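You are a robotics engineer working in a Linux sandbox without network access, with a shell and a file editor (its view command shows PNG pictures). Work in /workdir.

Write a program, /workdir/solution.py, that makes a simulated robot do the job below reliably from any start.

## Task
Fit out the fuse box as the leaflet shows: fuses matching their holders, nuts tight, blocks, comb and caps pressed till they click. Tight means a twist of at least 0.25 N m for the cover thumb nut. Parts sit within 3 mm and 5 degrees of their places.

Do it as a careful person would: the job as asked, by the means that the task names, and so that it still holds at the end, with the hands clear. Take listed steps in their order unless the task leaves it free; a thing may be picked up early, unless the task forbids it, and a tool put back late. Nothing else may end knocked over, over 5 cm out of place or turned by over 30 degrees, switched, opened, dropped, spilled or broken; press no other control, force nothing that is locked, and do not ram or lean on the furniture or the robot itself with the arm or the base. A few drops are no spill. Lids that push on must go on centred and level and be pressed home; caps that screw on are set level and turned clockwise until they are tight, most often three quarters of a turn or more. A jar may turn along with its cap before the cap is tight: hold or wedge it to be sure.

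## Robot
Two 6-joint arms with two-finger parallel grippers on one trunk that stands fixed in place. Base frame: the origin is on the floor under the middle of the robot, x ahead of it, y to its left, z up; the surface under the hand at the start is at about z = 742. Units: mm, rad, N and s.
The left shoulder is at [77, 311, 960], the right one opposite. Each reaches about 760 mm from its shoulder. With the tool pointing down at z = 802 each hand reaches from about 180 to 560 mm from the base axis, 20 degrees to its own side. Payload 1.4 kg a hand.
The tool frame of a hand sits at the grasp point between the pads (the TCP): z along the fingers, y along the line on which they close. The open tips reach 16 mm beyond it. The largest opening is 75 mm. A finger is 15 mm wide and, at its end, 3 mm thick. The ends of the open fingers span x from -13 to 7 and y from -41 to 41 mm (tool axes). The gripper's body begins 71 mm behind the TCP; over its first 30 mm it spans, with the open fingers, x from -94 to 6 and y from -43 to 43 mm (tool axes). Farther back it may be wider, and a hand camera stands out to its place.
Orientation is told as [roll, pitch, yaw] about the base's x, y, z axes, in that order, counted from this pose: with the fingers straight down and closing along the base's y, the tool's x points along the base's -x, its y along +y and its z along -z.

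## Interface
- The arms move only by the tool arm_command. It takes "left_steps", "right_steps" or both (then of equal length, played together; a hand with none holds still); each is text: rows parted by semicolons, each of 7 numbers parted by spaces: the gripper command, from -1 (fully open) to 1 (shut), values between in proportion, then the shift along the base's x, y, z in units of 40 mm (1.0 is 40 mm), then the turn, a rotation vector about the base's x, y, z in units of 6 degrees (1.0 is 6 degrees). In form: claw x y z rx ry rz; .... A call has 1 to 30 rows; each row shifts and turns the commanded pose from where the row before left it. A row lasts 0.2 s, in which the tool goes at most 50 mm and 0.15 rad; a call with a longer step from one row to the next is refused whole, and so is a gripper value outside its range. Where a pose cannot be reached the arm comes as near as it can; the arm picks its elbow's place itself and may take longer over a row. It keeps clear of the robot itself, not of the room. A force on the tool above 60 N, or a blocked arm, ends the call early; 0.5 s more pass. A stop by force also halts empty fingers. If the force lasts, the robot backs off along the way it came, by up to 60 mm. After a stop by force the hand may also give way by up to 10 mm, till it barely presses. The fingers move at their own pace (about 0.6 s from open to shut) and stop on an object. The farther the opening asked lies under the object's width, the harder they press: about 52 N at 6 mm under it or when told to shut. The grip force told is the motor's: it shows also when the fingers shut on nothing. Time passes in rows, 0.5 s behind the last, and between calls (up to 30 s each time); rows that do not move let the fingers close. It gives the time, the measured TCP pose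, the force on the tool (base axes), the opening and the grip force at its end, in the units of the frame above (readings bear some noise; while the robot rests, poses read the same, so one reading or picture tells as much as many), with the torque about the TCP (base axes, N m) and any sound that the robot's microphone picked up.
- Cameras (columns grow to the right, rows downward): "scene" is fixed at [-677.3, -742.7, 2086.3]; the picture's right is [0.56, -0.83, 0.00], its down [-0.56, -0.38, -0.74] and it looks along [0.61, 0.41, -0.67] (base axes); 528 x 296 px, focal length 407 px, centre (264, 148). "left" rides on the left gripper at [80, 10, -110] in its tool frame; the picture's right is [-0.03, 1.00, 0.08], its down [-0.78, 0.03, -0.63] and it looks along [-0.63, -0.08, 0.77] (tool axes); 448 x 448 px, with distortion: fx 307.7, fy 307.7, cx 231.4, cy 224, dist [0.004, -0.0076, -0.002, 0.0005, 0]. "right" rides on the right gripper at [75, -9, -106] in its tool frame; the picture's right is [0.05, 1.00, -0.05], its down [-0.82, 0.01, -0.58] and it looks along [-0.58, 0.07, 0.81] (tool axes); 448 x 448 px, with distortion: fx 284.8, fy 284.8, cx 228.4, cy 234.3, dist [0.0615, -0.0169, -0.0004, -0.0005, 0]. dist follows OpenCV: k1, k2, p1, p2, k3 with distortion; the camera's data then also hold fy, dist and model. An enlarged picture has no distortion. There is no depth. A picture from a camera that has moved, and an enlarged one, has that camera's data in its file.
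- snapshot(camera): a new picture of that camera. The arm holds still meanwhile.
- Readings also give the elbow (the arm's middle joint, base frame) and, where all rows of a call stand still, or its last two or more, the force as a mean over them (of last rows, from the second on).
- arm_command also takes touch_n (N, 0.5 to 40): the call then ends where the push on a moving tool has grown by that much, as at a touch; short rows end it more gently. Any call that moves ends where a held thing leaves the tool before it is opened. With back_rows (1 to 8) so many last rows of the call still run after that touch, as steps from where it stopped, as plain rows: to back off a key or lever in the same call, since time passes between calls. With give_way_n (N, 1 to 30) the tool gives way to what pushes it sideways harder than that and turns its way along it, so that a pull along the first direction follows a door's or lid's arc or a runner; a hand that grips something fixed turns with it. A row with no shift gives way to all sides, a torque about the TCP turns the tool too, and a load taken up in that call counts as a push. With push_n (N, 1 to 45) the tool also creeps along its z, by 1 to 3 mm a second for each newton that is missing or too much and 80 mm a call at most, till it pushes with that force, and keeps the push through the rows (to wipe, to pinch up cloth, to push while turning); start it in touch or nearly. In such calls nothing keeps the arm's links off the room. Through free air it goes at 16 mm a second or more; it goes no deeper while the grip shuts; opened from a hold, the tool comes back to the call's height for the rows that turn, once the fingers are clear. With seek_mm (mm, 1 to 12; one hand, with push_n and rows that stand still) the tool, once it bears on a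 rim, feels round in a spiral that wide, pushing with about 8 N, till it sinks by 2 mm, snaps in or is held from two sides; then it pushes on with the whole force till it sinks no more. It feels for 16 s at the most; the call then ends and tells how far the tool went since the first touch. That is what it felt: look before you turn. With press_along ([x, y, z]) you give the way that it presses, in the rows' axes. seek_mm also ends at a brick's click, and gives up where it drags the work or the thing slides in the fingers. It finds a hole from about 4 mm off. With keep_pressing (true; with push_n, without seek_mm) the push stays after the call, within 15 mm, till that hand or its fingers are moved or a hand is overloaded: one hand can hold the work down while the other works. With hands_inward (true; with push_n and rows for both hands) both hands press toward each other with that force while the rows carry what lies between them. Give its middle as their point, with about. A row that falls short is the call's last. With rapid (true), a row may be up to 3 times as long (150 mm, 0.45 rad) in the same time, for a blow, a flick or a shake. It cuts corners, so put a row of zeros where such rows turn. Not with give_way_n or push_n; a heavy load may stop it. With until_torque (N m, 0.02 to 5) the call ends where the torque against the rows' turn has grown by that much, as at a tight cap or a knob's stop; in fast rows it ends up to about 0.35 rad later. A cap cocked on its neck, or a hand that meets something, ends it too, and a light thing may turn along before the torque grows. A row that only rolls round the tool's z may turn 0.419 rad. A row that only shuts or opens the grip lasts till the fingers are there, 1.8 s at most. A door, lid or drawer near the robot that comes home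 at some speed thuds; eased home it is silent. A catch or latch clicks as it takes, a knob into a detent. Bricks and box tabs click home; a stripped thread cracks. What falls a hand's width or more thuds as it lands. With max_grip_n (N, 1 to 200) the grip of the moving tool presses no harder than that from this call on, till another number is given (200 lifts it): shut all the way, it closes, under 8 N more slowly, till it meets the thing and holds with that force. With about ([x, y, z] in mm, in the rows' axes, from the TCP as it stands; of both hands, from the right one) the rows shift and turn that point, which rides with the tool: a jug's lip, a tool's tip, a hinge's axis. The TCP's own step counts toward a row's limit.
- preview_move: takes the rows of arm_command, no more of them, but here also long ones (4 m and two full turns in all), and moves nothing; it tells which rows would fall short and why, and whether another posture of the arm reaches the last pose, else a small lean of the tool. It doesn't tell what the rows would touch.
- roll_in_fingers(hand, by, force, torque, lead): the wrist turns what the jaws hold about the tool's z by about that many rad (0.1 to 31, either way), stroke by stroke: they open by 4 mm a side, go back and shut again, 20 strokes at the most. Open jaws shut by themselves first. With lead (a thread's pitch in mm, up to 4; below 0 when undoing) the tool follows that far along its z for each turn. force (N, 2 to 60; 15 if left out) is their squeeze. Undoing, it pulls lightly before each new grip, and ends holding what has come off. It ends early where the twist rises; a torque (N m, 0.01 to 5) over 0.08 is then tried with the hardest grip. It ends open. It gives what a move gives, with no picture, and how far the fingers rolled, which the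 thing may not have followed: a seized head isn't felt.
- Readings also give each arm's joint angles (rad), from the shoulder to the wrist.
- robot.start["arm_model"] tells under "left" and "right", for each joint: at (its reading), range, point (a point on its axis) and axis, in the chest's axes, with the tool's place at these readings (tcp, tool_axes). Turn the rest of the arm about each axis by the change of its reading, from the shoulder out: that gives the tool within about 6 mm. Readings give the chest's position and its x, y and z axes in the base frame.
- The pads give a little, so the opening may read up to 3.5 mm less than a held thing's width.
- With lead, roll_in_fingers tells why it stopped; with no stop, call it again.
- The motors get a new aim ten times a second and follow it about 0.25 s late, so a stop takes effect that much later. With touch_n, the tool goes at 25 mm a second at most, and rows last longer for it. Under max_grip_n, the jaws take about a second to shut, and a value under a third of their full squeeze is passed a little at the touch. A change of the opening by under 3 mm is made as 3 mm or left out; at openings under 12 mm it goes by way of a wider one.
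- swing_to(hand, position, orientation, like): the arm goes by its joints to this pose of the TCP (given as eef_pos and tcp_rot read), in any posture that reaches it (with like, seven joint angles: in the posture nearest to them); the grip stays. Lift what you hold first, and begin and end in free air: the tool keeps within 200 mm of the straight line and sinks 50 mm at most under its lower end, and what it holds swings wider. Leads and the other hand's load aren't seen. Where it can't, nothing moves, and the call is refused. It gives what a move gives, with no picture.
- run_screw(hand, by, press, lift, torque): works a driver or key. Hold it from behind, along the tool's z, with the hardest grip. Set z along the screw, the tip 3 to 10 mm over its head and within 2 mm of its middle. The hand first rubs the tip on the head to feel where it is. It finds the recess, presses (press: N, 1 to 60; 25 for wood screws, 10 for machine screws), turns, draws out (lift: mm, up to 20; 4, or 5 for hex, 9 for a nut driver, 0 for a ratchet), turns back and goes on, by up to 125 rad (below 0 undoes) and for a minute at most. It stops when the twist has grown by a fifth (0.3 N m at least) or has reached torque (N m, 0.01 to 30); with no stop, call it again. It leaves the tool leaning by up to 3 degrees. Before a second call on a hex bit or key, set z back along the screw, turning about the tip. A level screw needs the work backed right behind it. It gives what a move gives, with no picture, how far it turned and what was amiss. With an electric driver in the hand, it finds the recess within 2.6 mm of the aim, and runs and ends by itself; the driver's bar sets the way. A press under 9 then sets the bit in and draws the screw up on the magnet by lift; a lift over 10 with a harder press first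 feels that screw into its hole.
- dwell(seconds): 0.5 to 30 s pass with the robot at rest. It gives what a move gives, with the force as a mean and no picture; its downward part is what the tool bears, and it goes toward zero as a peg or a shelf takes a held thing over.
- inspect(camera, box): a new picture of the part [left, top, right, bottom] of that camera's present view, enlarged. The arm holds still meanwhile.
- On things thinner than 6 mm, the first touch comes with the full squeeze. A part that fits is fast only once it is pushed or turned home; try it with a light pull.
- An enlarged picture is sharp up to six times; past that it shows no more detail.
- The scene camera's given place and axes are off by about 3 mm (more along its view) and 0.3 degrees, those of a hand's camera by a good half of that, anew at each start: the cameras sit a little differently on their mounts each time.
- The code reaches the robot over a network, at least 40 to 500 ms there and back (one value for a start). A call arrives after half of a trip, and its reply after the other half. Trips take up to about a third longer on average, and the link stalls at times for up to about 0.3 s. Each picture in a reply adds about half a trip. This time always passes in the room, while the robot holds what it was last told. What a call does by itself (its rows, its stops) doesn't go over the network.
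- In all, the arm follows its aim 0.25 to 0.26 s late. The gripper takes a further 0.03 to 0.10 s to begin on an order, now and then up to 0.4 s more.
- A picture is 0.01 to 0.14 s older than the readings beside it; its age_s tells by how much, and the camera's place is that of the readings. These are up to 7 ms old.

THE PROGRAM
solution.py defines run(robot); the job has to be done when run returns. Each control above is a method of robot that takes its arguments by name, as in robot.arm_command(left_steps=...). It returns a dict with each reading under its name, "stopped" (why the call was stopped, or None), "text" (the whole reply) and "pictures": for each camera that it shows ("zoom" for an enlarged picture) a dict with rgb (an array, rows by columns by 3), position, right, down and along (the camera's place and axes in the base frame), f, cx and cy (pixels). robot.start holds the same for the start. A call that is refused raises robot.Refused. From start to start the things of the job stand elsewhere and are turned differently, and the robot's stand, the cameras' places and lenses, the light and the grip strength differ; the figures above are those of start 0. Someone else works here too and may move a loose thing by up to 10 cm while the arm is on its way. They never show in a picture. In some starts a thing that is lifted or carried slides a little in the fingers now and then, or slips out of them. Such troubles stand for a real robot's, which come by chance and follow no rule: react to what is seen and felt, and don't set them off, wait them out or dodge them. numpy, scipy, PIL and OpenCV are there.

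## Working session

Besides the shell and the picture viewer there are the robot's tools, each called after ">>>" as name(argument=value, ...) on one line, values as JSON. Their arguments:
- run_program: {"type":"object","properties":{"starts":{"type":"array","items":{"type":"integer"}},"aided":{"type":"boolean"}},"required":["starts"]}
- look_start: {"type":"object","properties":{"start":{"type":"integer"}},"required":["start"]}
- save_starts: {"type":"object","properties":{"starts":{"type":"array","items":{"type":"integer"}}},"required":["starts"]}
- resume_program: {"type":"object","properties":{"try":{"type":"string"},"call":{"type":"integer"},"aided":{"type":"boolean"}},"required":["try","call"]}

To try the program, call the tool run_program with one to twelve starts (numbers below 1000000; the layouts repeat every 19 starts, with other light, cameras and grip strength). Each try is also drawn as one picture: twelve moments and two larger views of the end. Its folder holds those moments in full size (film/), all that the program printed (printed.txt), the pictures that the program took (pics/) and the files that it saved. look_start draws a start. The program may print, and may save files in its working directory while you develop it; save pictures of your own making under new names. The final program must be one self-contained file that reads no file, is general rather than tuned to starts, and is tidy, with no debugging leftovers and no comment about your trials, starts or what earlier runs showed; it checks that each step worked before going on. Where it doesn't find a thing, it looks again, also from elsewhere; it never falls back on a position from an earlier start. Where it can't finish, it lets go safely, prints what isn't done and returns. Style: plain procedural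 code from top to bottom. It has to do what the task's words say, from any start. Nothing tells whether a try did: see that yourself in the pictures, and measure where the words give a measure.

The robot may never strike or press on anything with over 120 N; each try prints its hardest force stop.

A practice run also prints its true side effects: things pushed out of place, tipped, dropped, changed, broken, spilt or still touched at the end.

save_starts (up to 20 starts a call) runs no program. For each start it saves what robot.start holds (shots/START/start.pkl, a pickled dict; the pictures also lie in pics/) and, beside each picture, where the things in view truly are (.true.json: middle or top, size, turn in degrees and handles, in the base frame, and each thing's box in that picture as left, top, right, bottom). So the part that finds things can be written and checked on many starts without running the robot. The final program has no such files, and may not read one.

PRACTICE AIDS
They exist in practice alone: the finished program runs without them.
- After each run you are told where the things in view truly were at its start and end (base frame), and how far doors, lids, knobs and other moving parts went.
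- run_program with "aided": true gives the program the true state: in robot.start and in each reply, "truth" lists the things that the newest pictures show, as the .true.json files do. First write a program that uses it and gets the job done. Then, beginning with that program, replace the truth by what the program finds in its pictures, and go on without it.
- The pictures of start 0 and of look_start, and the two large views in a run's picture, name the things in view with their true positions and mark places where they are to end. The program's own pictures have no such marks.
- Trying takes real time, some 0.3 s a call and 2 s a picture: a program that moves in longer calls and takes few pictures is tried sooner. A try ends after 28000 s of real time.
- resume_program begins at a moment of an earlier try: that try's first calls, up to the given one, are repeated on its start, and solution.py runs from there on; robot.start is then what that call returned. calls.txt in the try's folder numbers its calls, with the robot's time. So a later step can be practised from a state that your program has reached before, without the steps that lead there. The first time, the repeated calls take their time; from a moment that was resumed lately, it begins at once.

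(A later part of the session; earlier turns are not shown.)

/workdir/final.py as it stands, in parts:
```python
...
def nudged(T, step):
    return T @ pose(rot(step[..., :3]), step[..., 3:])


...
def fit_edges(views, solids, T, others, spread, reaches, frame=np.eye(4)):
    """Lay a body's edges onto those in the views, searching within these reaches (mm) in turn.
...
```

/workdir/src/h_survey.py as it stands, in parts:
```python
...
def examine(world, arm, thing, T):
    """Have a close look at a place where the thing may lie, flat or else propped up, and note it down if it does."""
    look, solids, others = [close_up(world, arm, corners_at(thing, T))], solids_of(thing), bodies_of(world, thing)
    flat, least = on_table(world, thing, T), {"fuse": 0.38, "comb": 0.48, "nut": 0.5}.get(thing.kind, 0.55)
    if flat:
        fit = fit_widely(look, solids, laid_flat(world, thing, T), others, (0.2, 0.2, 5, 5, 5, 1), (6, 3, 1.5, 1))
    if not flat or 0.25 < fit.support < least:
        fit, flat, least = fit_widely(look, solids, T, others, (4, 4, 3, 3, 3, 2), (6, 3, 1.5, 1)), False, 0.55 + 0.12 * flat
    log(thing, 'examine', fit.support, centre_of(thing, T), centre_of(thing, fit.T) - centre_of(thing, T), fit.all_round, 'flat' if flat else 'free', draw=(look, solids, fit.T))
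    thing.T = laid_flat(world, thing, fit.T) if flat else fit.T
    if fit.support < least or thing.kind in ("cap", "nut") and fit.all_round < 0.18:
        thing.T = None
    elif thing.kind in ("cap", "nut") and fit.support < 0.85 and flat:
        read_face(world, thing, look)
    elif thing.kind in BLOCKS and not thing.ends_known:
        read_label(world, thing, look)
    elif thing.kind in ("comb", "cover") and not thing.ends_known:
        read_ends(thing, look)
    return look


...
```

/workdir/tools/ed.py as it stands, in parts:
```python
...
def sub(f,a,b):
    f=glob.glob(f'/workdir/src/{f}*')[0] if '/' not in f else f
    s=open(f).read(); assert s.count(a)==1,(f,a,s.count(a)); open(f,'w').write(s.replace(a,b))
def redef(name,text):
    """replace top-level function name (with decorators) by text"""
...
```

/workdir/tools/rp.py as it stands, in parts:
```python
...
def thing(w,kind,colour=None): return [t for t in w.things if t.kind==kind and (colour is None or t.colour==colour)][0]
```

```bash
cd /workdir && cat src/c_fit.py
```

```text
# ---------------------------------------------------------------------------
# Fitting shapes to pictures
# ---------------------------------------------------------------------------
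def project(view, points):
    """Pixels of points that are given in the camera's frame."""
    return points[..., :2] / np.maximum(points[..., 2:], 1.0) * view.f + view.centre


def rays_of(view, pixels):
    flat = (np.asarray(pixels, float) - view.centre) / view.f
    return np.concatenate([flat, np.ones_like(flat[..., :1])], -1)


def cast(rays, bodies):
    """For each ray of the camera: the depth, body, paint and normal of the first solid that it meets.

    A body is its solids and their pose in the camera's frame."""
    count = len(rays)
    depth, owner = np.full(count, np.inf), np.full(count, -1)
    paint, normal = np.tile(np.array(PAINT["table"], float), (count, 1)), np.zeros((count, 3))
    directions = unit(rays)
    for index, (solids, T) in enumerate(bodies):
        eye, local = inverse(T)[:3, 3], rays @ T[:3, :3]
        middles = apply(T, [s.middle for s in solids])
        least = (middles ** 2).sum(1) - np.array([s.radius for s in solids]) ** 2
        near = middles @ directions.T > np.where(least > 0, np.sqrt(np.abs(least)), -np.inf)[:, None]
        for s, mask in zip(solids, near):
            picked = np.flatnonzero(mask)
            height = s.planes[:, :3] @ eye + s.planes[:, 3]
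            front = height > 0
            if not len(picked) or not front.any():
                continue
            nearness = (s.planes[:, :3] / -np.where(height == 0, -1e-9, height)[:, None]) @ local[picked].T
            enter = nearness[front].min(0)
            hit = (enter > nearness[~front].max(0)) & (enter > 1 / depth[picked])
            picked = picked[hit]
            depth[picked], owner[picked], paint[picked] = 1 / enter[hit], index, PAINT[s.paint]
            normal[picked] = s.planes[front][nearness[front][:, hit].argmin(0), :3] @ T[:3, :3].T
    return depth, owner, paint, normal


def shaded(view, paint, normal):
    """Rough colours under light from above."""
    upward = np.where(normal.any(1), normal @ view.camera[2, :3], 1.0)
    return paint * (0.62 + 0.38 * np.clip(upward, -0.3, 1))[:, None]


def edge_samples(view, solids, T, others, spacing=5.0):
    """Points on those edges of a body that should show in the picture, with the change of colour across them."""
    edges = np.concatenate([s.edges for s in solids])
    trust = np.concatenate([np.full(len(s.edges), s.trust) for s in solids])
    to_eye = unit(inverse(T)[:3, 3] - edges[:, 0])
    facing = np.einsum("ijk,ik->ij", edges[:, 2:], to_eye) > 0
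    sharp = (edges[:, 2] * edges[:, 3]).sum(1) < 0.5
    ends = apply(T, edges[:, :2])
    shows = (trust > 0) & facing.any(1) & (sharp | ~facing.all(1)) & (ends[..., 2] > 15).all(1)
    pixels = project(view, ends)
    lengths = np.linalg.norm(pixels[:, 1] - pixels[:, 0], axis=1)
    counts = np.where(shows, np.minimum(lengths / spacing + 0.7, 400), 0).astype(int)
    line = np.repeat(np.arange(len(edges)), counts)
    share = (np.arange(len(line)) - np.repeat(np.cumsum(counts) - counts, counts) + 0.5) / counts[line]
    points = edges[line, 0] + share[:, None] * (edges[line, 1] - edges[line, 0])
    seen = apply(T, points)
    at = project(view, seen)
    inside = ((at > 3) & (at < np.array(view.image.shape[1::-1]) - 4)).all(1)
    line, share, points, seen, at = line[inside], share[inside], points[inside], seen[inside], at[inside]
    across = unit(pixels[line, 1] - pixels[line, 0])[:, ::-1] * (1, -1)
    sides = np.concatenate([at + k * across for k in (-1.2, 1.2, -5, 5)])
    depth, owner, paint, normal = cast(rays_of(view, sides), [(solids, T)] + others)
    colour = shaded(view, paint, normal).reshape(4, -1, 3)
    depth, owner, normal = depth.reshape(4, -1), owner.reshape(4, -1), normal.reshape(4, -1, 3)
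    before = (seen[:, 2] - depth) / (1 + 4 * seen[:, 2] / view.f)
    hidden = (before[:2] > 1).any(0) | ((before > 3) & (owner > 0)).any(0)
    change = colour[1] - colour[0]
    crease = ((normal[0] * normal[1]).sum(1) < 0.5) & (np.abs(before[:2]) < 1).any(0)
    keep = ~hidden & (owner[:2] == 0).any(0) & (crease | (np.abs(change).max(1) > 25))
    return Record(points=points[keep], at=at[keep], across=across[keep], change=change[keep],
                  line=line[keep], share=share[keep], trust=trust[line[keep]])


def edge_strength(gradient, change):
    """How well colour gradients agree with the expected changes; weak expectations take either sign."""
    size = np.linalg.norm(gradient, axis=-1)
    along = np.maximum((gradient * unit(change)).sum(-1), 0)
    return np.where(np.abs(change).max(-1) > 45, along * along / np.maximum(size, 1e-6), 0.7 * size)


def edge_matches(view, samples, reach):
    """Search across each edge sample, up to reach pixels, for the edge in the picture."""
    steps = np.arange(-reach - 2, reach + 3, dtype=float)
    grid = (samples.at[:, None] + steps[:, None] * samples.across[:, None]).astype(np.float32)
    profile = cv2.remap(view.image, grid[..., 0], grid[..., 1], cv2.INTER_LINEAR, borderMode=cv2.BORDER_REPLICATE)
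    pooled, count = profile.astype(np.float32), np.ones(len(profile))
    for k in (1, 2):
        same = samples.line[k:] == samples.line[:-k]
        pooled[k:] += profile[:-k] * same[:, None, None]
        pooled[:-k] += profile[k:] * same[:, None, None]
        count[k:] += same
        count[:-k] += same
    pooled /= count[:, None, None]
    strength = edge_strength(pooled[:, 2:] - pooled[:, :-2], samples.change[:, None])
    peak = (strength[:, 1:-1] >= strength[:, :-2]) & (strength[:, 1:-1] > strength[:, 2:])
    contrast = strength[:, 1:-1] / (pooled[:, 2:-2].mean(2) + 25)
    best = (peak * np.sqrt(contrast) * np.exp(-0.7 * (steps[2:-2] / reach) ** 2)).argmax(1)
    rows = np.arange(len(best))
    a, b, c = (strength[rows, best + k] for k in range(3))
    offset = steps[best + 2] + np.clip(0.5 * (a - c) / np.minimum(a - 2 * b + c, -1e-6), -0.5, 0.5)
    samples.quality = peak[rows, best] * np.clip((contrast[rows, best] - 0.05) / 0.2, 0, 1)
    samples.found = (samples.at * samples.across).sum(1) + offset
    return samples


def edge_equations(view, samples, T):
    """Pixel errors of matched edges, and their slopes for a turn and a shift of the body in its own frame."""
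    seen = apply(T, samples.points)
    errors = (project(view, seen) * samples.across).sum(1) - samples.found
    outward = -(seen[:, :2] * samples.across).sum(1, keepdims=True) / seen[:, 2:]
    slope = (np.concatenate([samples.across, outward], 1) * view.f / seen[:, 2:]) @ T[:3, :3]
    return errors, np.concatenate([np.cross(samples.points, slope), slope], 1)


def all_round(samples):
    """The share of the edges that agree with the picture, on the worse four of a body's eight sides."""
    sides = (np.arctan2(*(samples.at - (samples.at.min(0) + samples.at.max(0)) / 2).T) // (45 * DEG)).astype(int) % 8
    return np.sort(np.bincount(sides, samples.agreeing, 8) / (np.bincount(sides, samples.trust, 8) + 1))[:4].mean()


def fit_edges(views, solids, T, others, spread, reaches, frame=np.eye(4)):
    """Lay a body's edges onto those in the views, searching within these reaches (mm) in turn.

    Spread is how far the pose T may be off: in degrees about the frame's axes, and in mm along them."""
    axes = np.kron(np.diag([1 / DEG, 1]), frame[:3, :3].T @ T[:3, :3])
    start, prior = T, axes.T @ np.diag(np.array(spread, float) ** -2) @ axes
    for reach in reaches:
        matches = []
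        for view in views:
            to_camera = inverse(view.camera)
            hiding = [(s, to_camera @ P) for s, P in others] + view.riders
            samples = edge_samples(view, solids, to_camera @ T, hiding)
            if len(samples.at) > 5:
                samples.scale = view.f / apply(to_camera @ T, samples.points)[:, 2].mean()
                samples.reach = int(np.clip(reach * samples.scale, 2, 30))
                matches.append((view, edge_matches(view, samples, samples.reach)))
        if not matches:
            return Record(T=start, information=prior, support=0.0, seen=0.0, all_round=0.0)
        for narrowing in (1, 2, 4, 4):
            information, gradient = prior.copy(), prior @ difference(start, T)
            for view, samples in matches:
                errors, slopes = edge_equations(view, samples, inverse(view.camera) @ T)
                weights = samples.quality * samples.trust
                samples.agreeing = weights * np.exp(-0.5 * (errors / (0.8 + 0.25 * samples.scale)) ** 2)
                doubt = (0.5 + (0.15 * samples.scale) ** 2) * (1 + 0.6 * samples.scale)
                weights = weights / doubt / (1 + (errors * narrowing / samples.reach) ** 2)
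                information += slopes.T @ (slopes * weights[:, None])
                gradient += slopes.T @ (weights * errors)
            T = nudged(T, -np.linalg.solve(information, gradient))
    agreeing, trust, seen = np.sum([(s.agreeing.sum(), s.trust.sum(), 5 * len(s.at) / s.scale) for _, s in matches], 0)
    return Record(T=T, information=information, support=agreeing / trust, seen=seen, all_round=all_round(matches[0][1]))


def fit_widely(views, solids, T, others, spread, reaches, frame=np.eye(4)):
    """Like fit_edges; but while the picture gives little support, it starts anew from poses off to all sides."""
    best = fit_edges(views, solids, T, others, spread, reaches, frame)
    steps = np.diag(3 * np.multiply(spread, np.repeat([DEG, 1], 3))) @ np.kron(np.eye(2), frame[:3, :3].T @ T[:3, :3])
    for step, sign in itertools.product(steps[np.greater(spread, 0.5)], (1, -1)):
        if best.support < 0.55:
            fit = fit_edges(views, solids, nudged(T, sign * step), others, spread, reaches, frame)
            best = fit if fit.support > best.support + 0.08 else best
    return best
```

```bash
cd /workdir && cat src/g_room.py src/f_move.py; cat tools/ed.py tools/dry.py
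```

```text
# ---------------------------------------------------------------------------
# Room to move: height maps of all that stands about, against balls that cover a hand and its arm
# ---------------------------------------------------------------------------
MAP_CORNER, MAP_SIZE = np.array([-200, -1000]), np.array([1300, 2000])
TIGHT, EASY, HAND_BALL, ARM_BALL = 1, 4, 11, 45
ROBOT_BODY = [cuboid((-150, 166), 650, (0, 922), "black"), rod(0, 0, 90, (0, 2000), "black"),
              rod(60, 300, 60, (0, 1010), "black"), rod(60, -300, 60, (0, 1010), "black")]
UNEXPLORED = [cuboid((150, 1100), 900, (0, 860), "black"), cuboid((700, 1100), 900, (0, 1050), "black")]
TUCKED, FOLDED = np.array([[0.0, 1.4, 1.3], [-0.7, 2.0, 1.4]])


def height_maps(floor, bodies):
    """For each size of ball: the least height of its centre, in tenths of a mm, over each square mm."""
    slabs = []
    for solids, T in bodies:
        for s in solids:
            corners = apply(T, s.corners)
            low, high = corners[:, 2].min(), corners[:, 2].max()
            if s.paint == "paper":
                foot, ridge = corners[corners[:, 2] < low + 50], corners[corners[:, 2] > high - 50]
                slabs += [(low + (t + 0.02) * (high - low), (foot[:, None] * (1 - t) + ridge * t).reshape(-1, 3))
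                          for t in np.arange(0, 1, 0.02)]
            else:
                slabs.append((high, corners))
    maps = {radius: np.full(MAP_SIZE[::-1], 10 * (floor + (TIGHT if radius == EASY else radius)), np.int16)
            for radius in (TIGHT, EASY, HAND_BALL, ARM_BALL)}
    for top, corners in sorted(slabs, key=lambda slab: slab[0]):
        outline = cv2.convexHull((16 * (corners[:, :2] - MAP_CORNER)).astype(np.int32))
        for radius, heights in maps.items():
            level = int(10 * (top + (TIGHT if radius == EASY else radius)))
            cv2.fillConvexPoly(heights, outline, level, shift=4)
            cv2.polylines(heights, [outline], True, level, max(2 * radius - 2, 1), shift=4)
    return maps


def surroundings(world, but=None, also=()):
    return height_maps(world.table_z, [*bodies_of(world, but), *also, (ROBOT_BODY + world.unexplored, np.eye(4))])


def headroom(heights, centres):
    at = (centres[..., :2] - MAP_CORNER + 0.5).astype(int).clip(0, MAP_SIZE - 1)
    return (centres[..., 2] - 0.1 * heights[at[..., 1], at[..., 0]]).min(-1)


def spaced(low, high, step):
    return np.linspace(low, high, math.ceil(length(np.atleast_1d(np.subtract(high, low))) / step) + 1)


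def finger_back(z):
    """How far a finger reaches along the tool's -x at this level; it tapers to its end."""
    return np.interp(z, (-55, -25, 0, 16), (-92, -50, -25, -5))


@functools.lru_cache(None)
def gripper_balls(opening):
    """Points on the ends of the fingers, and the centres of larger balls for the rest of the gripper."""
    def fingers(levels, inset, step):
        return [(x, side * (opening / 2 + y), z) for z in levels for side in (-1, 1)
                for x in spaced(finger_back(z) + inset, 6.5 - inset, step)
                for y in (inset, np.interp(z, (-45, -15, 16), (23, 8.5, 3)) - inset)]

    body = list(itertools.product(spaced(-88, 0, 18), spaced(-37, 37, 19), (-77, -97)))
    return np.array(fingers((16, 12, 7, 1, -6, -14), 0, 7)), np.array(fingers((-25, -39, -53, -66), 6, 17) + body)


def hand_balls(arm, opening):
    tips, body = gripper_balls(round(opening))
    camera = apply(arm.mount, list(itertools.product((-8, 8), (-8, 8), (-18, -2))))
    return tips, np.concatenate([body, camera, spaced(camera.mean(0), (0, 0, -125), 15)])


def arm_balls(arm, q):
    T, points, axes = arm_chain(arm.hand, q)
    elbow, hinge, wrist = np.moveaxis(points[..., 2:5, :], -2, 0)
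    return np.stack([*np.linspace(elbow, hinge, 7), (hinge + wrist) / 2, wrist, wrist + 72 * axes[..., 4, :],
                     apply(T, (-44, 0, -130))], -2)


def arm_cloud(arm):
    """An arm as a searchable cloud of balls of the hand's size."""
    shell = (ARM_BALL - HAND_BALL) * unit(list(itertools.product((-1, 0, 1), repeat=3)))
    hand = apply(tool_pose(arm), np.concatenate(hand_balls(arm, arm.gap)))
    shoulder, elbow = arm_chain(arm.hand, arm.q)[1][1:3]
    balls = np.concatenate([spaced(shoulder, elbow, 30), arm_balls(arm, arm.q)])
    return cKDTree(np.concatenate([hand, elbow + 2.3 * shell, (balls[:, None] + shell).reshape(-1, 3)]))


def outline_points(thing, step=10):
    return np.concatenate([spaced(edge[0], edge[1], step) for s in solids_of(thing) for edge in s.edges[:40]])


def load_of(arm):
    return apply(inverse(arm.grasp), outline_points(arm.held)) if arm.held else None


def clearance(arm, q, opening, maps, tip_ball=TIGHT, cloud=None, load=None):
    """How far (mm) the arm keeps clear of everything at each joint setting. A load is points in the tool's frame."""
    T = true_tool(arm.hand, arm.errors, q)
    tips, body = hand_balls(arm, opening)
    tips = tips if load is None else np.concatenate([tips, load])
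    room = np.full(q.shape[:-1], 100.0)
    for centres, radius in ((apply(T, tips), tip_ball), (apply(T, body), HAND_BALL), (arm_balls(arm, q), ARM_BALL)):
        room = np.minimum(room, headroom(maps[radius], centres))
        if cloud:
            room = np.minimum(room, cloud.query(centres, distance_upper_bound=radius + 45)[0].min(-1) - radius - HAND_BALL)
    return room


def way_to(arm, goal, maps, cloud, detours=0):
    """The stops of a short and clear way to a joint setting, with the arm drawn up and in as far as needed; or None."""
    load, chance = load_of(arm), np.random.default_rng(0)

    def drawn_in(q, share, stray):
        q = np.concatenate([q[:1], FOLDED if share > 1 else q[1:4] + share * (TUCKED - q[1:4]), q[4:]])
        return np.clip(q + chance.normal(0, stray, 6), JOINT_LOW + 0.02, JOINT_HIGH - 0.02)

    def narrowest(stops):
        path = np.concatenate([spaced(a, b, 0.03) for a, b in zip([arm.q] + stops, stops)])
        room = clearance(arm, path, max(arm.gap, arm.opening), maps, HAND_BALL, cloud, load)
        return (room - np.linspace(min(room[0] - 3, 20), min(room[-1] - 3, 20), len(room))).min()

    best = (-12, None)
    for stray, shares in itertools.product([0] + [0.3] * detours, sorted(itertools.product((0, 0.2, 0.5, 1, 2), repeat=2), key=sum)):
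        if best[0] < (-4 if stray else 0):
            stops = [drawn_in(q, share, stray) for q, share in zip((arm.q, goal), shares) if share or stray] + [goal]
            best = max(best, (narrowest(stops), stops), key=lambda way: way[0])
    return best[1]


def travel(world, arm, goal):
    stops = way_to(arm, goal, surroundings(world, arm.held), arm_cloud(other_arm(world, arm)), 10)
    if stops is None:
        raise Trouble(f"the {arm.hand} arm has no clear way")
    arm.bias = 0.0
    play(world, arm, stops, 0.7 if arm.held else 1.0, 2)


def park(world, arm):
    """Take the arm out of the way. Hanging free there, it also shows whether a stop has left its command elsewhere than noted."""
    goal = np.array([1.2 * SIDE[arm.hand], *TUCKED, 0, 0])
    if length(arm.q - goal) > 0.1:
        travel(world, arm, goal)
    if length(difference(*arm_chain(arm.hand, np.array([arm.q, arm.command]))[0]) / np.repeat([1.7 * DEG, 8], 3)) > 1:
        log(None, 'RESYNC', arm.hand, difference(*arm_chain(arm.hand, np.array([arm.q, arm.command]))[0]) / np.repeat([DEG, 1], 3))
        arm.command = arm.q


def strain(room):
    """A cost that grows as the joints come near their limits."""
    return np.where(room > 0.02, 0.03 / np.maximum(room, 0.02), np.inf)


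def in_sight(eye, points, bodies):
    """Which of these points the bodies leave in sight of an eye."""
    depth = cast(points - eye, [(solids, shift(-eye) @ T) for solids, T in bodies])[0]
    return depth > 1 - 2 / length(points - eye)


def viewpoint(world, arm, points, dislike, distance, but=None, roll=None, elbow=None):
    """Joints at which the hand's camera sees these points beyond its fingers, from about this distance.

    Dislike gives a cost for each direction from the points to the camera."""
    other, centre = other_arm(world, arm), points.mean(0)
    grid = np.array([(around, down, twist, distance * factor) for down in np.arange(0, 81, 10) * DEG
                     for around in np.linspace(0, 2 * math.pi, int(1 + 24 * math.sin(down)), endpoint=False)
                     for twist in np.arange(0, 360, 24) * DEG for factor in (1, 1.25, 1.6)])
    cameras = shift(centre) @ spin(EZ, grid[:, 0]) @ spin(EY, math.pi + grid[:, 1]) @ spin(EZ, grid[:, 2])
    cameras = cameras @ shift(-grid[:, 3:] * EZ) @ spin(EX, -0.32)
    q, room = joints_for(arm, cameras @ inverse(arm.mount))
    eyes = cameras[:, :3, 3]
    cost = dislike(unit(eyes - centre)) + grid[:, 3] / distance + strain(room - 0.05)
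    cost += 0.05 * length(q - arm.q) if roll is None else 0.6 * np.abs(q[:, 5] - roll)
    cost += 0 if elbow is None else 8 * np.abs(q[:, 2] - elbow)
    maps, cloud, bodies = surroundings(world), arm_cloud(other), bodies_of(world, but) + [hand_body(other)]
    least, best = np.inf, None
    for batch in np.array_split(np.argsort(cost), 40):
        if cost[batch[0]] < least:
            for k in batch[clearance(arm, q[batch], FULL_OPENING, maps, HAND_BALL, cloud) > 25]:
                total = cost[k] + (cost[k] < least and 3 * (1 - in_sight(eyes[k], points, bodies).mean()))
                if total < least and way_to(arm, q[k], maps, cloud):
                    least, best = total, q[k]
    if best is None:
        raise Trouble(f"the {arm.hand} camera has no place to look from")
    return best


def look_from(world, arm, points, direction, distance, but=None, **posture):
    """With the other arm out of the way, bring the camera to look at these points from about this direction."""
    park(world, other_arm(world, arm))
    arm.opening = FULL_OPENING
    travel(world, arm, viewpoint(world, arm, np.array(points), lambda d: 2 * length(d - unit(direction)), distance, but, **posture))


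# ---------------------------------------------------------------------------
# Moving and looking
# ---------------------------------------------------------------------------
FULL_OPENING, PAD_Z = 75.0, 10.0


class Trouble(Exception):
    """A step did not work; the text says what was seen or felt."""


def listen(world, reply):
    """A click while a part is being seated tells that it is home, a pop that it has come off again."""
    if world.seating and world.seating.kind in CLICKING:
        clicked = "click" in reply["text"] or "snap" in reply["text"]
        world.seating.fast = (world.seating.fast or clicked) and "pop" not in reply["text"]


def take_in(world, reply):
    for arm in world.arms:
        arm.q = arm_joints(arm.hand, read_pose(reply, arm.hand))[0]
        arm.gap = reply[arm.hand + "_finger_gap"]
        arm.force = np.array(reply.get(arm.hand + "_mean force", reply[arm.hand + "_contact_force"]))
        arm.torque = np.array(reply[arm.hand + "_ft_torque"])
        if arm.held:
            arm.held.T = tool_pose(arm) @ inverse(arm.grasp)
            arm.held.last_seen = centre_of(arm.held)
    log_reply(reply)
    listen(world, reply)


def other_arm(world, arm):
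    return world.arms[arm is world.arms[0]]


def tool_pose(arm):
    return true_tool(arm.hand, arm.errors, arm.q)


def joint_path(hand, start, end, pace=1.0):
    """The joints after each row of an even move; pace 1 is as fast as rows may go."""
    poses = arm_chain(hand, np.linspace(start, end, 21))[0]
    steps = difference(poses[:-1], poses[1:])
    rows = 20 * max(length(steps[:, :3]).max() / 0.145, length(steps[:, 3:]).max() / 45) / pace
    return list(np.linspace(start, end, int(rows) + 2)[1:])


def play(world, arm, stops, pace=1.0, still=0, **options):
    """Command the arm through these joint settings, with the fingers told to go to arm.opening."""
    path = [arm.command]
    for q in stops:
        path += joint_path(arm.hand, path[-1], np.clip(q, JOINT_LOW + 0.005, JOINT_HIGH - 0.005), pace)
    path += path[-1:] * still
    for first in range(0, len(path) - 1, 30):
        part = np.array(path[first:first + 31])
        T = arm_chain(arm.hand, part)[0]
        rows = np.column_stack([np.full(len(T) - 1, 1 - 2 * arm.opening / FULL_OPENING), np.diff(T[:, :3, 3], axis=0) / 40,
                                rotvec(T[1:, :3, :3] @ T[:-1, :3, :3].swapaxes(1, 2)) / (6 * DEG)])
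        text = ";".join(" ".join(f"{value:.5f}" for value in row) for row in rows)
        reply = world.robot.arm_command(**{arm.hand + "_steps": text}, **options)
        take_in(world, reply)
        arm.command = part[-1]
        if reply["stopped"] or "out of reach" in reply["text"]:
            take_in(world, world.robot.dwell(seconds=1))
            arm.command, arm.bias = arm.q, 0.0
            raise Trouble(reply["stopped"] or "the arm did not get there")


def spring_leads(arm, T):
    """How far the joints' commands must run ahead per newton that the pads exert, and how far that turns the command."""
    _, points, axes = arm_chain(arm.hand, arm_joints(arm.hand, T)[0])
    leads = 1e-3 * np.cross(axes, apply(T, PAD_Z * EZ) - points) / JOINT_STIFFNESS[:, None]
    return leads, axes.T @ leads


def push_lead(arm, T, push):
    """The lead for a push down. It slants a little where the command would else turn so far that the arm counts as blocked."""
    leads, turns = spring_leads(arm, T)
    excess = max(push - 28 * DEG / length(turns[:, 2]), 0) * turns[:, 2]
    return leads @ np.append(np.linalg.pinv(turns[:, :2]) @ excess, -push)


def steer(world, arm, poses, pace=0.3, push=0.0, **options):
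    """Lead the tool through these poses. The command runs ahead by what the joints' friction holds back."""
    q, room = joints_for(arm, np.array(poses))
    if room.min() < 0:
        raise Trouble(f"that is out of the {arm.hand} arm's reach")
    lag = JOINT_LAG * np.clip(np.diff([arm.q, *q], axis=0) / 0.002, -1, 1)
    play(world, arm, q + arm.bias + ([push_lead(arm, T, push) for T in poses] if push else lag), pace, **options)


def settle(world, arm, T, tolerance, tries=6, point=PAD_Z * EZ):
    """Bring the tool to T in free air, till this point of it is no more than the tolerance off sideways."""
    goal = joints_for(arm, T)[0]
    for k in range(tries):
        off, command = apply(tool_pose(arm), point) - apply(T, point), arm.command + 0.8 * (goal - arm.q)
        if length(off * (1, 1, 0.4)) < tolerance and length(difference(tool_pose(arm), T)[:3]) < 0.02:
            break
        if k == 0 and np.abs(goal - arm.q).max() > 0.02:
            steer(world, arm, [T])
        elif length(difference(*arm_chain(arm.hand, np.array([arm.q, command]))[0])[3:]) < 20:
            play(world, arm, [command], 0.3)
        else:
            break
        lead = arm.command - arm.q
        arm.bias = np.clip(arm.bias, lead - 1.4 * JOINT_LAG, lead + 1.4 * JOINT_LAG)
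    world.settled.append((k, round(float(length(off * (1, 1, 0.4))), 1)))  # dev


def set_opening(world, arm, opening, **options):
    arm.opening = min(max(opening, 0.0), FULL_OPENING)
    play(world, arm, [], still=2, **options)


def hand_body(arm):
    """What a hand hides from the other hand's camera."""
    x, y, z = arm.mount[:3, 3]
    behind = [rod(-44, 0, 42, (-215, -100), "black", 0), cuboid((0, x + 25), (y - 20, y + 20), (z - 35, z + 15), "black", 0)]
    return gripper_shape(round(arm.gap)) + behind, tool_pose(arm)


def picture(world, arm, box=(0, 0, 448, 448)):
    reply = world.robot.inspect(camera=arm.hand, box=[int(v) for v in box])
    listen(world, reply)
    shot = reply["pictures"]["zoom"]
    camera, (solids, T) = true_camera(arm, arm.errors, arm.q), hand_body(other_arm(world, arm))
    riders = [(gripper_shape(round(arm.gap)), inverse(tool_pose(arm)) @ camera), (solids, inverse(T) @ camera)]
    return Record(image=cv2.GaussianBlur(shot["rgb"], (0, 0), 0.7), f=shot["f"], arm=arm, q=arm.q,
                  centre=np.array([shot["cx"], shot["cy"]]) - 0.5, camera=camera,
                  riders=[(solids, inverse(P)) for solids, P in riders if unit(inverse(P)[:3, 3])[2] > 0.5])


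def close_up(world, arm, points, margin=10):
    """An enlarged picture of these points, with a margin in mm."""
    seen = apply(inverse(true_camera(arm, arm.errors, arm.q)), points)
    at = project(arm.lens, seen).clip(0, 448)
    side = np.clip(np.ptp(at, axis=0).max() + 2 * margin * arm.lens.f / max(seen[:, 2].mean(), 50), 90, 448)
    corner = np.clip((at.min(0) + at.max(0) - side) / 2, 0, 448 - side).astype(int)
    return picture(world, arm, (*corner, *(corner + int(side))))


def new_world(robot):
    world = Record(robot=robot, arms=[], things=[], table_z=740.0, size=1.0, seating=None, unexplored=UNEXPLORED, reserved=[])
    for hand in HANDS:
        shot = robot.start["pictures"][hand]
        u, _, v = np.linalg.svd(np.stack([shot["right"], shot["down"], shot["along"]], 1))
        start = read_pose(robot.start, hand)
        world.arms.append(Record(
            hand=hand, errors=np.zeros(len(ERROR_SPREAD)), mount=inverse(start) @ pose(u @ v, shot["position"]),
            lens=Record(f=shot["f"], centre=np.array([shot["cx"], shot["cy"]])),
            command=arm_joints(hand, start)[0], bias=0.0, opening=FULL_OPENING, held=None))
    kit = ([("box", None), ("leaflet", None), ("cover", None), ("rack", None)] + [("holder", c) for c in COLOURS]
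           + [("isolator", None), ("comb", None)] + [("fuse", c) for c in COLOURS] + [("cap", None)] * 4 + [("nut", None)] * 2)
    world.things = [Record(kind=kind, colour=colour, size=1.0, T=None, ends_known=False, last_seen=np.zeros(3),
                           grips_tried=[], turns=0, fast=False, seat=None, number=k) for k, (kind, colour) in enumerate(kit)]
    world.box, world.leaflet = world.things[:2]
    world.settled = []  # dev
    take_in(world, robot.start)
    return world
import glob
def sub(f,a,b):
    f=glob.glob(f'/workdir/src/{f}*')[0] if '/' not in f else f
    s=open(f).read(); assert s.count(a)==1,(f,a,s.count(a)); open(f,'w').write(s.replace(a,b))
def redef(name,text):
    """replace top-level function name (with decorators) by text"""
    import ast
    for f in glob.glob('/workdir/src/*.py'):
        s=open(f).read(); L=s.split('\n')
        for n in ast.parse(s).body:
            if isinstance(n,ast.FunctionDef) and n.name==name:
                a=min([n.lineno]+[d.lineno for d in n.decorator_list])-1
                new=text.strip('\n').split('\n') if text.strip() else []
                open(f,'w').write('\n'.join(L[:a]+new+L[n.end_lineno+(0 if new else 2):])); return
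    raise KeyError(name)
"""dry run of the planner: dry.py L3 | runs/x/ck183.pkl ..."""
import sys; sys.path[:0]=['/workdir/tools']
from off import *
import lib,re
OUT=[]
def tag(t): return (t.colour[0] if isinstance(t.colour,str) else '')+t.kind[:3]
def pick_up(w,t,leg):
    leg.arm.held=t; OUT.append(f"{tag(t) if t is not w.last else ''}{leg.arm.hand[0].upper()}{math.acos(min(1,-(leg.start@leg.grip)[2,2]))/DEG:.0f}"+'s'*int(abs((leg.start@leg.grip)[2,1])>.1)); w.last=t; w.legs+=1; w.cost=leg.cost; w.grip=(leg.taken or leg).grip; leg.arm.grasp=leg.grip; e=joints_for(leg.arm,leg.start@leg.grip)[0][2]; OUT[-1]+=f'!{100*e:.0f}'*int(e<.75); return True
def put_down(w,a,P): a.held.T=laid_flat(w,a.held,P); a.held.last_seen=centre_of(a.held); a.held.ends_known=True; a.held=None
def hand_over(w,a,leg): other_arm(w,a).held,a.held=a.held,None; OUT.append('H')
def mount(w,a,seat):
    t=a.held; t.seat=seat; a.held=None; note_box(w,w.box.T)
    OUT.append(f'e{100*joints_for(a,t.T@w.grip)[0][2]:.0f}/{math.acos(min(1,-(t.T@w.grip)[2,2]))/DEG:.0f}')
    if w.cost>2.5: OUT.append(f'({w.cost:.1f})')
    if t.kind=='nut': OUT.append(f'<{max(len(longest_stroke(w,a,t)) for a in w.arms)*7.5:.0f}>')
def drag(w,a,start,move,o,p):
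    if len(OUT)>60 or sum("DRAG" in s for s in OUT)>4: raise Trouble("loop")
    OUT.append(f'DRAG{move[:2].round()}{math.acos(min(1,-start[2,2]))/DEG:.0f}z{apply(start,14*EZ)[2]-w.table_z:.0f}'); w.before={t.number:t.T for t in w.things}
def search(w,near):
    for t in w.things:
        if t.T is None: T=w.before[t.number]; t.T=shift(near-centre_of(t,T))@T
nop=lambda *a,**k:None
vars(lib).update(pick_up=pick_up,put_down=put_down,hand_over=hand_over,mount=mount,drag=drag,find_box=nop,search=search,checkpoint=nop,log=nop,clear_hands=nop,persist=lambda w,s,*a:s(w,*a))
def dry(n):
    OUT.clear(); w=old_world(n[1:]) if n[0]=='L' else upgrade(pickle.load(open(n,'rb'))); w.reserved=[]; w.last=None; w.legs=0; t0=time.time()
    try: lib.do_job(w)
    except Trouble as e: OUT.append('!!'+str(e)); cv2.imwrite(f'/tmp/fail_{n.replace("/","_")}.png',top_view(w)); pickle.dump(w,open('/tmp/fail.pkl','wb'))
    if not os.environ.get('ALL'):
        name='';o=[]
        for s in OUT:
            m=re.match(r'([a-z]+)[LR]\d',s); name=m[1] if m else name
            if re.search(r'DRAG|!|\ds|^\(|^e[1-8]\d/|<[\d]{1,2}>|<1[0-3]',s): o.append(s if m or 'DRAG' in s else name+':'+s)
        OUT[:]=o
    return ' '.join([n[-13:].split('/')[0],str(w.home[:2,3].round()),str(w.legs),*OUT])
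if __name__=='__main__':
    import multiprocessing; cv2.setNumThreads(1)
    for r in multiprocessing.Pool(2).imap(dry,sys.argv[1:]): print(r,flush=True)
```

```bash
cd /workdir && cat src/e_calib.py | sed -n 1,176p
```

```text
# ---------------------------------------------------------------------------
# Calibration: the arms' errors, the table's height and the kit's size follow from seeing the same things often
# ---------------------------------------------------------------------------
HALF_TURN = spin(EZ, math.pi)


def solids_of(thing):
    return shape(thing.kind, thing.colour, thing.size)


def name_of(thing):
    return f"{thing.colour} {thing.kind}" if thing.colour in COLOURS else thing.kind


def centre_of(thing, T=None):
    return apply(thing.T if T is None else T, middle_of(solids_of(thing)))


def bodies_of(world, but=None):
    """The things whose places are known, but for one; with the box goes all that is seated in it."""
    return [(solids_of(t), t.T) for t in world.things
            if t.T is not None and t is not but and (t.seat is None or but is not world.box)]


def corners_at(thing, T):
    return apply(T, corners_of(solids_of(thing)))


def on_table(world, thing, T):
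    return corners_at(thing, T)[:, 2].min() < world.table_z + 8


def true_camera(arm, errors, q):
    return nudged(true_tool(arm.hand, errors, q) @ arm.mount, errors[..., -6:])


def sighting(look, thing, fit):
    """A thing's fitted pose in the camera's frame, with the weights that its errors deserve."""
    T = inverse(look[0].camera) @ fit.T
    wobble = np.kron(np.diag([0.0006, 0.2]), T[:3, :3].T)
    wobble[3:, :3] = 0.0006 * T[:3, :3].T @ np.cross(np.eye(3), T[:3, 3]).T
    covariance = 2 * np.linalg.inv(fit.information) + wobble @ wobble.T
    return Record(view=look[0], thing=thing, T=pose(T[:3, :3], T[:3, 3] / thing.size),
                  weights=np.linalg.cholesky(np.linalg.inv(covariance)).T)


def calibrate(world, sightings):
    things = [t for t in world.things if any(s.thing is t for s in sightings)]
    centres, count = np.array([centre_of(t) for t in things]), len(ERROR_SPREAD)
    centres[:, 2] = world.table_z
    rests = shift(-centres) @ np.array([t.T for t in things])
    spread = np.concatenate([ERROR_SPREAD, ERROR_SPREAD, [20, 0.1], [100, 100, 1] * len(things)])
    x = np.concatenate([arm.errors for arm in world.arms] + [np.zeros(2 + 3 * len(things))]) / spread

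    def unpack(x):
        left, right, rise, growth, moves = np.split(x * spread, 2 * count + np.array([-count, 0, 1, 2]), -1)
        moves = moves.reshape(len(x), -1, 3)
        places = pose(rot(EZ, moves[..., 2]), centres + moves * (1, 1, 0) + rise[..., None] * EZ)
        poses = places @ pose(rests[:, :3, :3], rests[:, :3, 3] * (1 + growth[..., None]))
        return (left, right), world.table_z + rise, world.size * (1 + growth), poses

    def misfits(x):
        errors, _, size, poses = unpack(x)
        parts = []
        for arm, e in zip(world.arms, errors):
            own = [s for s in sightings if s.view.arm is arm]
            seen = np.array([s.T for s in own])
            cameras = true_camera(arm, e[:, None], np.array([s.view.q for s in own]))
            which = [[t is s.thing for t in things].index(True) for s in own]
            off = difference(cameras @ pose(seen[:, :3, :3], seen[:, :3, 3] * size[..., None]), poses[:, which])
            parts.append(times(np.array([s.weights for s in own]), off))
            usual_error = difference(arm_chain(arm.hand, JOINT_USUAL)[0], true_tool(arm.hand, e[:, None], JOINT_USUAL))
            parts.append(usual_error / np.repeat([1, 4], 3))
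        return np.concatenate(parts, 1)

    for tolerance in (100, 50, 20, 10, 5, 3, 2, 2):
        values = misfits(np.vstack([x, x + 1e-4 * np.eye(len(x))]))
        trust = 1 / (1 + (values[0] ** 2).mean(1, keepdims=True) / tolerance ** 2) ** 0.75
        slopes = (1e4 * (values[1:] - values[0]) * trust).reshape(len(x), -1)
        x = x - np.linalg.solve(slopes @ slopes.T + np.eye(len(x)), slopes @ (values[0] * trust).ravel() + x)
    errors, table_z, size, poses = unpack(x[None])
    world.table_z, world.size = table_z.item(), round(size.item(), 4)
    for arm, e in zip(world.arms, errors):
        arm.errors = e[0]
    for thing, T in zip(things, poses[0]):
        thing.T = T
    for thing in world.things:
        thing.size = world.size
    log(None, 'misfit', len(values[0]), np.percentile(np.sqrt((values[0] ** 2).mean(1)), [50, 90]))


def fit_along_rail(views, box, T, others, spread, holes):
    """The rail's holes repeat, so a fit of the box may be some holes off: try to both sides."""
    return max((fit_edges(views, solids_of(box), T @ shift(20 * k * box.size * EX), others, spread, (5, 2))
                for k in range(-holes, holes + 1)), key=lambda fit: fit.support)


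def first_sightings(world, looks, thing):
    """Find a large thing while the cameras' places are still rough: the sightings that agree best with each other."""
    solids, found = solids_of(thing), []
    for look in looks:
        guesses = [g for rest in range(len(resting_poses(thing.kind, solids)))
                   for g in colour_search(look[:1], thing, rest, world.table_z, 2)]
        for guess in sorted(guesses, key=lambda g: -g.colour)[:2]:
            if guess.colour > 0.4:
                fit = fit_edges(look[:1], solids, guess.T, [], (3, 3, 5, 8, 8, 15), (10, 6, 3, 2))
                if thing.kind == "box":
                    fit = fit_along_rail(look[:1], thing, fit.T, [], (3, 3, 3, 4, 4, 8), 3)
                found.append(Record(look=look, fit=fit, rest=guess.rest, score=guess.colour * fit.support ** 2))

    def agreeing(lead):
        return [f for f in found if f.rest == lead.rest and f.fit.support > 0.45
                and length(f.fit.T[:3, 3] - lead.fit.T[:3, 3]) < 70
                and min(length(difference(f.fit.T, T)[:3]) for T in (lead.fit.T, lead.fit.T @ HALF_TURN)) < 15 * DEG]

    group = max(map(agreeing, found), key=lambda g: sum(f.score ** 2 for f in g), default=[])
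    if group:
        lead = max(group, key=lambda f: f.score)
        thing.T = laid_flat(world, thing, lead.fit.T)
    for f in group:
        if length(difference(f.fit.T, thing.T)[:3]) > 90 * DEG:
            signs = np.tile(np.diag(HALF_TURN)[:3], 2)
            f.fit.T, f.fit.information = f.fit.T @ HALF_TURN, f.fit.information * np.outer(signs, signs)
    return [sighting(f.look, thing, f.fit) for f in group]


def laid_flat(world, thing, T):
    """The pose nearest to T in which the thing rests on the table."""
    upward = T[:3, np.abs(T[2, :3]).argmax()]
    T = pose(rot(np.cross(upward * np.sign(upward[2]), EZ)), centre_of(thing, T)) @ shift(-centre_of(thing, T)) @ T
    return shift((world.table_z - apply(T, corners_of(solids_of(thing)))[:, 2].min()) * EZ) @ T


def further_sightings(world, looks, thing):
    sightings, solids = [], solids_of(thing)
    for look in looks:
        seen = apply(inverse(look[0].camera), centre_of(thing))
        if length(seen) < 560 and seen[2] > 0.5 * length(seen):
            fit = fit_edges(look, solids, thing.T, bodies_of(world, thing), (2, 2, 2, 5, 5, 8), (4, 1.5))
            if fit.support > 0.45 and fit.seen > 50:
                sightings.append(sighting(look, thing, fit))
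    return sightings


def update_cameras(looks):
    for view in itertools.chain(*looks):
        view.camera = true_camera(view.arm, view.arm.errors, view.q)


# ---------------------------------------------------------------------------
# Finding things with calibrated cameras
# ---------------------------------------------------------------------------
def without(view, bodies):
    """The view with the tints of these bodies hidden."""
    covered = outline_mask(view, [(solids, inverse(view.camera) @ T) for solids, T in bodies], 1)
    return Record(**{**vars(view), "tints": np.where(covered, np.uint8(HIDDEN), view.tints)})


def candidates(world, views, thing, upright, level):
    """Places where the thing may lie, at this level over the table, rated by the tints and edges of the views; best first."""
    solids, found, large = solids_of(thing), [], thing.kind in LARGE
    known = [(solids_of(t), t.T) for t in world.things if t.T is not None and not (level and t.kind in LARGE)]
    views = [without(view, known) for view in views[::3 if large else 1]]
    for rest in range(1 if upright else len(resting_poses(thing.kind, solids))):
        found += colour_search(views, thing, rest, world.table_z + level, 5 + len(views) // 2 if upright else 5)
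    if level:
        heights = surroundings(world)[TIGHT]
        found = [guess for guess in found if abs(headroom(heights, apply(guess.T, outline_points(thing)))) < 9]
    for guess in found:
        reaches = (16, 10, 5, 2.5) if large else (7, 4, 2)
        spread = (5, 5, 8, 10, 10, 3) if level else (0.2, 0.2, 8, 10, 10, 0.3)
        fit = fit_edges(guess.views[:4], solids, guess.T, bodies_of(world), spread, reaches)
        guess.T, guess.support, guess.score = fit.T, fit.support, fit.support * math.sqrt(guess.colour)
    return sorted((f for f in found if f.score > (0.3 if level else 0.15)), key=lambda f: -f.score)
```

```bash
cd /workdir && cat tools/rp.py tools/dev_solution.py; ls tools; ls runs | tail -20
```

```text
from sv import *
import lib,glob
class Stub:
    class Refused(Exception): pass
    def __init__(s,L): s.L=L; s.n=0
    def inspect(s,**kw):
        s.n+=1; assert s.L[s.n][1]=='inspect',(s.n,s.L[s.n][1])
        return {'pictures':{'zoom':decode(dict(s.L[s.n][3]['pictures']['zoom']))}}
_L={}
def log_of(run):
    if run not in _L: _L[run]={e[0]:e for e in load('/workdir/runs/'+run,False)}
    return _L[run]
def world_at(run,n):
    """checkpoint before call n, with the arms as they were read last at or before call n; next picture is call n+1"""
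    c=max(k for k in (int(f.split('ck')[-1][:-4]) for f in glob.glob(f'/workdir/runs/{run}/ck*.pkl')) if k<=n)
    w=pickle.load(open(f'/workdir/runs/{run}/ck{c}.pkl','rb')); w.robot=Stub(log_of(run)); upgrade(w); goto(w,n); return w
def goto(w,n):
    L=w.robot.L; w.robot.n=n
    while 'left_eef_pos' not in L[n][3]: n-=1
    o=LOG[0]; LOG[0]=open(os.devnull,'w'); take_in(w,L[n][3]); LOG[0]=o
def view_at(w,n):
    goto(w,n-1); return picture(w,w.arms[HANDS.index(w.robot.L[n][2]['camera'])])
def truth_at(L,n):
    while 'truth' not in L[n][3]: n-=1
    t=L[n][3]['truth']; return t['things'] if isinstance(t,dict) else t
def thing(w,kind,colour=None): return [t for t in w.things if t.kind==kind and (colour is None or t.colour==colour)][0]
import sys,os; sys.path[:0]=['/workdir/tools']
from sv import *
from dev import Rec
import lib,traceback
def run(robot):
    cv2.setNumThreads(1); LOG[0]=open('log.txt','w'); PICS[0]=0; robot=ROBOT[0]=Rec(robot); lib.print=lambda *a,**k:k and print(*a,**k)
    ck=open('/workdir/ck.txt').read().split(); script=ck[1:] and open('/workdir/tools/'+ck[1]).read()
    try:
        if robot.start['time']==0: lib.run(robot)
        else:
            w=upgrade(pickle.load(open('/workdir/runs/'+ck[0],'rb'))); w.robot=robot; robot.n=w.n; log(None,'resumed',*[(arm_joints(a.hand,read_pose(robot.start,a.hand))[0]-a.q)*1000 for a in w.arms])
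            if script: exec(script,{**vars(lib),**globals(),'w':w})
            else: do_job(w); clear_hands(w)
    except BaseException as e:
        traceback.print_exc(file=LOG[0]); LOG[0].flush(); print(repr(e)[:80])
    print(robot.n,lib.NT[0])
__pycache__
ba.py
blackds.py
build.py
calls.py
dev.py
dev_solution.py
dry.py
dry_rest.py
ed.py
ex.py
exstat.py
fm.py
held.py
kin1.py
lg.sh
lib.py
mkw.py
mont.py
mst2.py
mstat.py
off.py
plan_view.py
pshapes.py
rp.py
slim.py
survey0.py
sv.py
t_cal.py
t_cal2.py
t_find.py
t_lag.py
t_rail.py
t_seat.py
x1.py
041_start209
041_start212
041_start213
041_start214
041_start218
041_start227
042_start237
042_start246
043_start228
043_start229
043_start230
043_start231
043_start232
043_start233
043_start234
043_start236
043_start240
043_start244
043_start245
043_start256
```

```bash
cd /workdir && cat > /tmp/e1.py <<'EOF'
import sys; sys.path[:0]=['/workdir/tools']
from ed import *
redef('fit_widely','''
def fit_widely(views, solids, T, others, spread, reaches, frame=np.eye(4), enough=0.55):
    """Like fit_edges; but while the picture gives too little support, it starts anew from poses off to all sides."""
    best = fit_edges(views, solids, T, others, spread, reaches, frame)
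    steps = np.diag(3 * np.multiply(spread, np.repeat([DEG, 1], 3))) @ np.kron(np.eye(2), frame[:3, :3].T @ T[:3, :3])
    for step, sign in itertools.product(steps[np.greater(spread, 0.5)], (1, -1)):
        if best.support < enough:
            fit = fit_edges(views, solids, nudged(T, sign * step), others, spread, reaches, frame)
            best = fit if fit.support > best.support + 0.08 else best
    return best
''')
sub('h_','''    if not flat or 0.25 < fit.support < least:
        fit, flat, least = fit_widely(look, solids, T, others, (4, 4, 3, 3, 3, 2), (6, 3, 1.5, 1)), False, 0.55 + 0.12 * flat
''','''    if not flat or 0.25 < fit.support < (0.7 if thing.kind in BLOCKS else least):
        free = fit_widely(look, solids, T, others, (6, 6, 4, 4, 4, 3), (6, 3, 1.5, 1), enough=0.78)
        if not flat or free.support > max(fit.support + 0.1, 0.69):
            fit, flat, least = free, False, 0.55
''')
EOF
python3 /tmp/e1.py; grep -n "examine" runs/043_start228/log.txt | sed -n 1,60p | cut -c1-170 | tail -32
```

```text
21:148 cap examine .98 [320 -279 753] [-1.5 -1.4 -0.4] .78 flat #12
22:150 cap examine .90 [415 -168 753] [-0.4 -1.1 -0.5] .38 flat #13
23:152 cap examine .97 [334 -143 753] [0.2 -1.0 -0.6] .58 flat #14
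24:154 cap examine .89 [394 -517 753] [-1.0 -1.9 -0.4] .57 flat #15
25:156 nut examine .71 [435 -459 749] [0.2 1.2 0.1] .63 flat #16
26:158 nut examine .72 [390 -277 750] [-0.8 -1.1 0.1] .59 flat #17
33:198 cap examine .91 [336 -146 755] [0.2 1.6 -0.5] .57 flat #18
37:217 cap examine .87 [359 -380 755] [-0.3 -0.2 0.2] .70 flat #21
39:221 yhold examine .98 [396 21.7 755] [1.8 -0.3 -0.5] .92 flat #22
45:249 yhold examine .13 [432 -10.7 772] [5.4 3.7 -1.0] .00 flat #25
46:251 yhold examine .61 [444 -13.9 755] [-4.6 2.8 2.6] .50 free #26
47:254 yhold examine .08 [426 16.5 791] [1.4 2.9 -0.5] .00 flat #27
48:257 yhold examine .16 [432 -10.7 772] [8.7 3.6 -0.6] .00 flat #28
49:259 yhold examine .61 [444 -13.9 755] [-4.4 2.6 1.6] .50 free #29
50:262 yhold examine .07 [426 16.5 791] [1.6 3.4 -0.5] .00 flat #30
51:269 yhold examine .54 [445 -15.7 755] [-7.5 4.2 0.1] .21 free #31
52:271 yhold examine .68 [440 -6.3 755] [1.1 -0.2 14.6] .52 free #32
55:275 cap examine .89 [417 -171 755] [1.0 -0.5 0.4] .64 flat #33
59:297 cap examine .89 [311 -440 755] [0.3 0.3 0.6] .60 flat #36
61:301 gfuse examine .92 [431 99 764] [0.8 -0.2 0.8] .36 flat #37
65:322 gfuse examine .76 [361 380 764] [-0.2 -0.7 0.2] .58 flat #40
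70:335 yhold examine .87 [441 -6.5 770] [2.0 -0.6 0.9] .81 free #42
75:358 yhold examine .62 [443 -7.1 771] [-3.4 0.4 -11.7] .42 flat #44
77:360 yhold examine .56 [440 -6.8 755] [1.8 -1.5 3.1] .18 flat #45
82:382 yhold examine .67 [442 -8.3 755] [4.6 -8.0 17.2] .35 free #47
83:388 yhold examine .59 [438 -5.5 755] [-2.7 -3.9 -0.8] .03 flat #48
85:393 yhold examine .55 [436 -9.4 755] [4.6 0.8 4.0] .11 flat #49
90:417 yhold examine .68 [440 -8.6 755] [4.1 -8.0 15.7] .34 free #51
92:422 yhold examine .64 [444 -16.6 771] [-0.1 1.5 4.8] .51 free #52
93:428 yhold examine .59 [437 -5.8 755] [-2.5 -4.5 1.3] .09 flat #53
95:432 yhold examine .73 [434 -10.3 755] [11.1 -6.7 16.3] .37 free #54
97:437 yhold examine .61 [445 -17.0 772] [-1.9 2.4 1.1] .50 free #55
```

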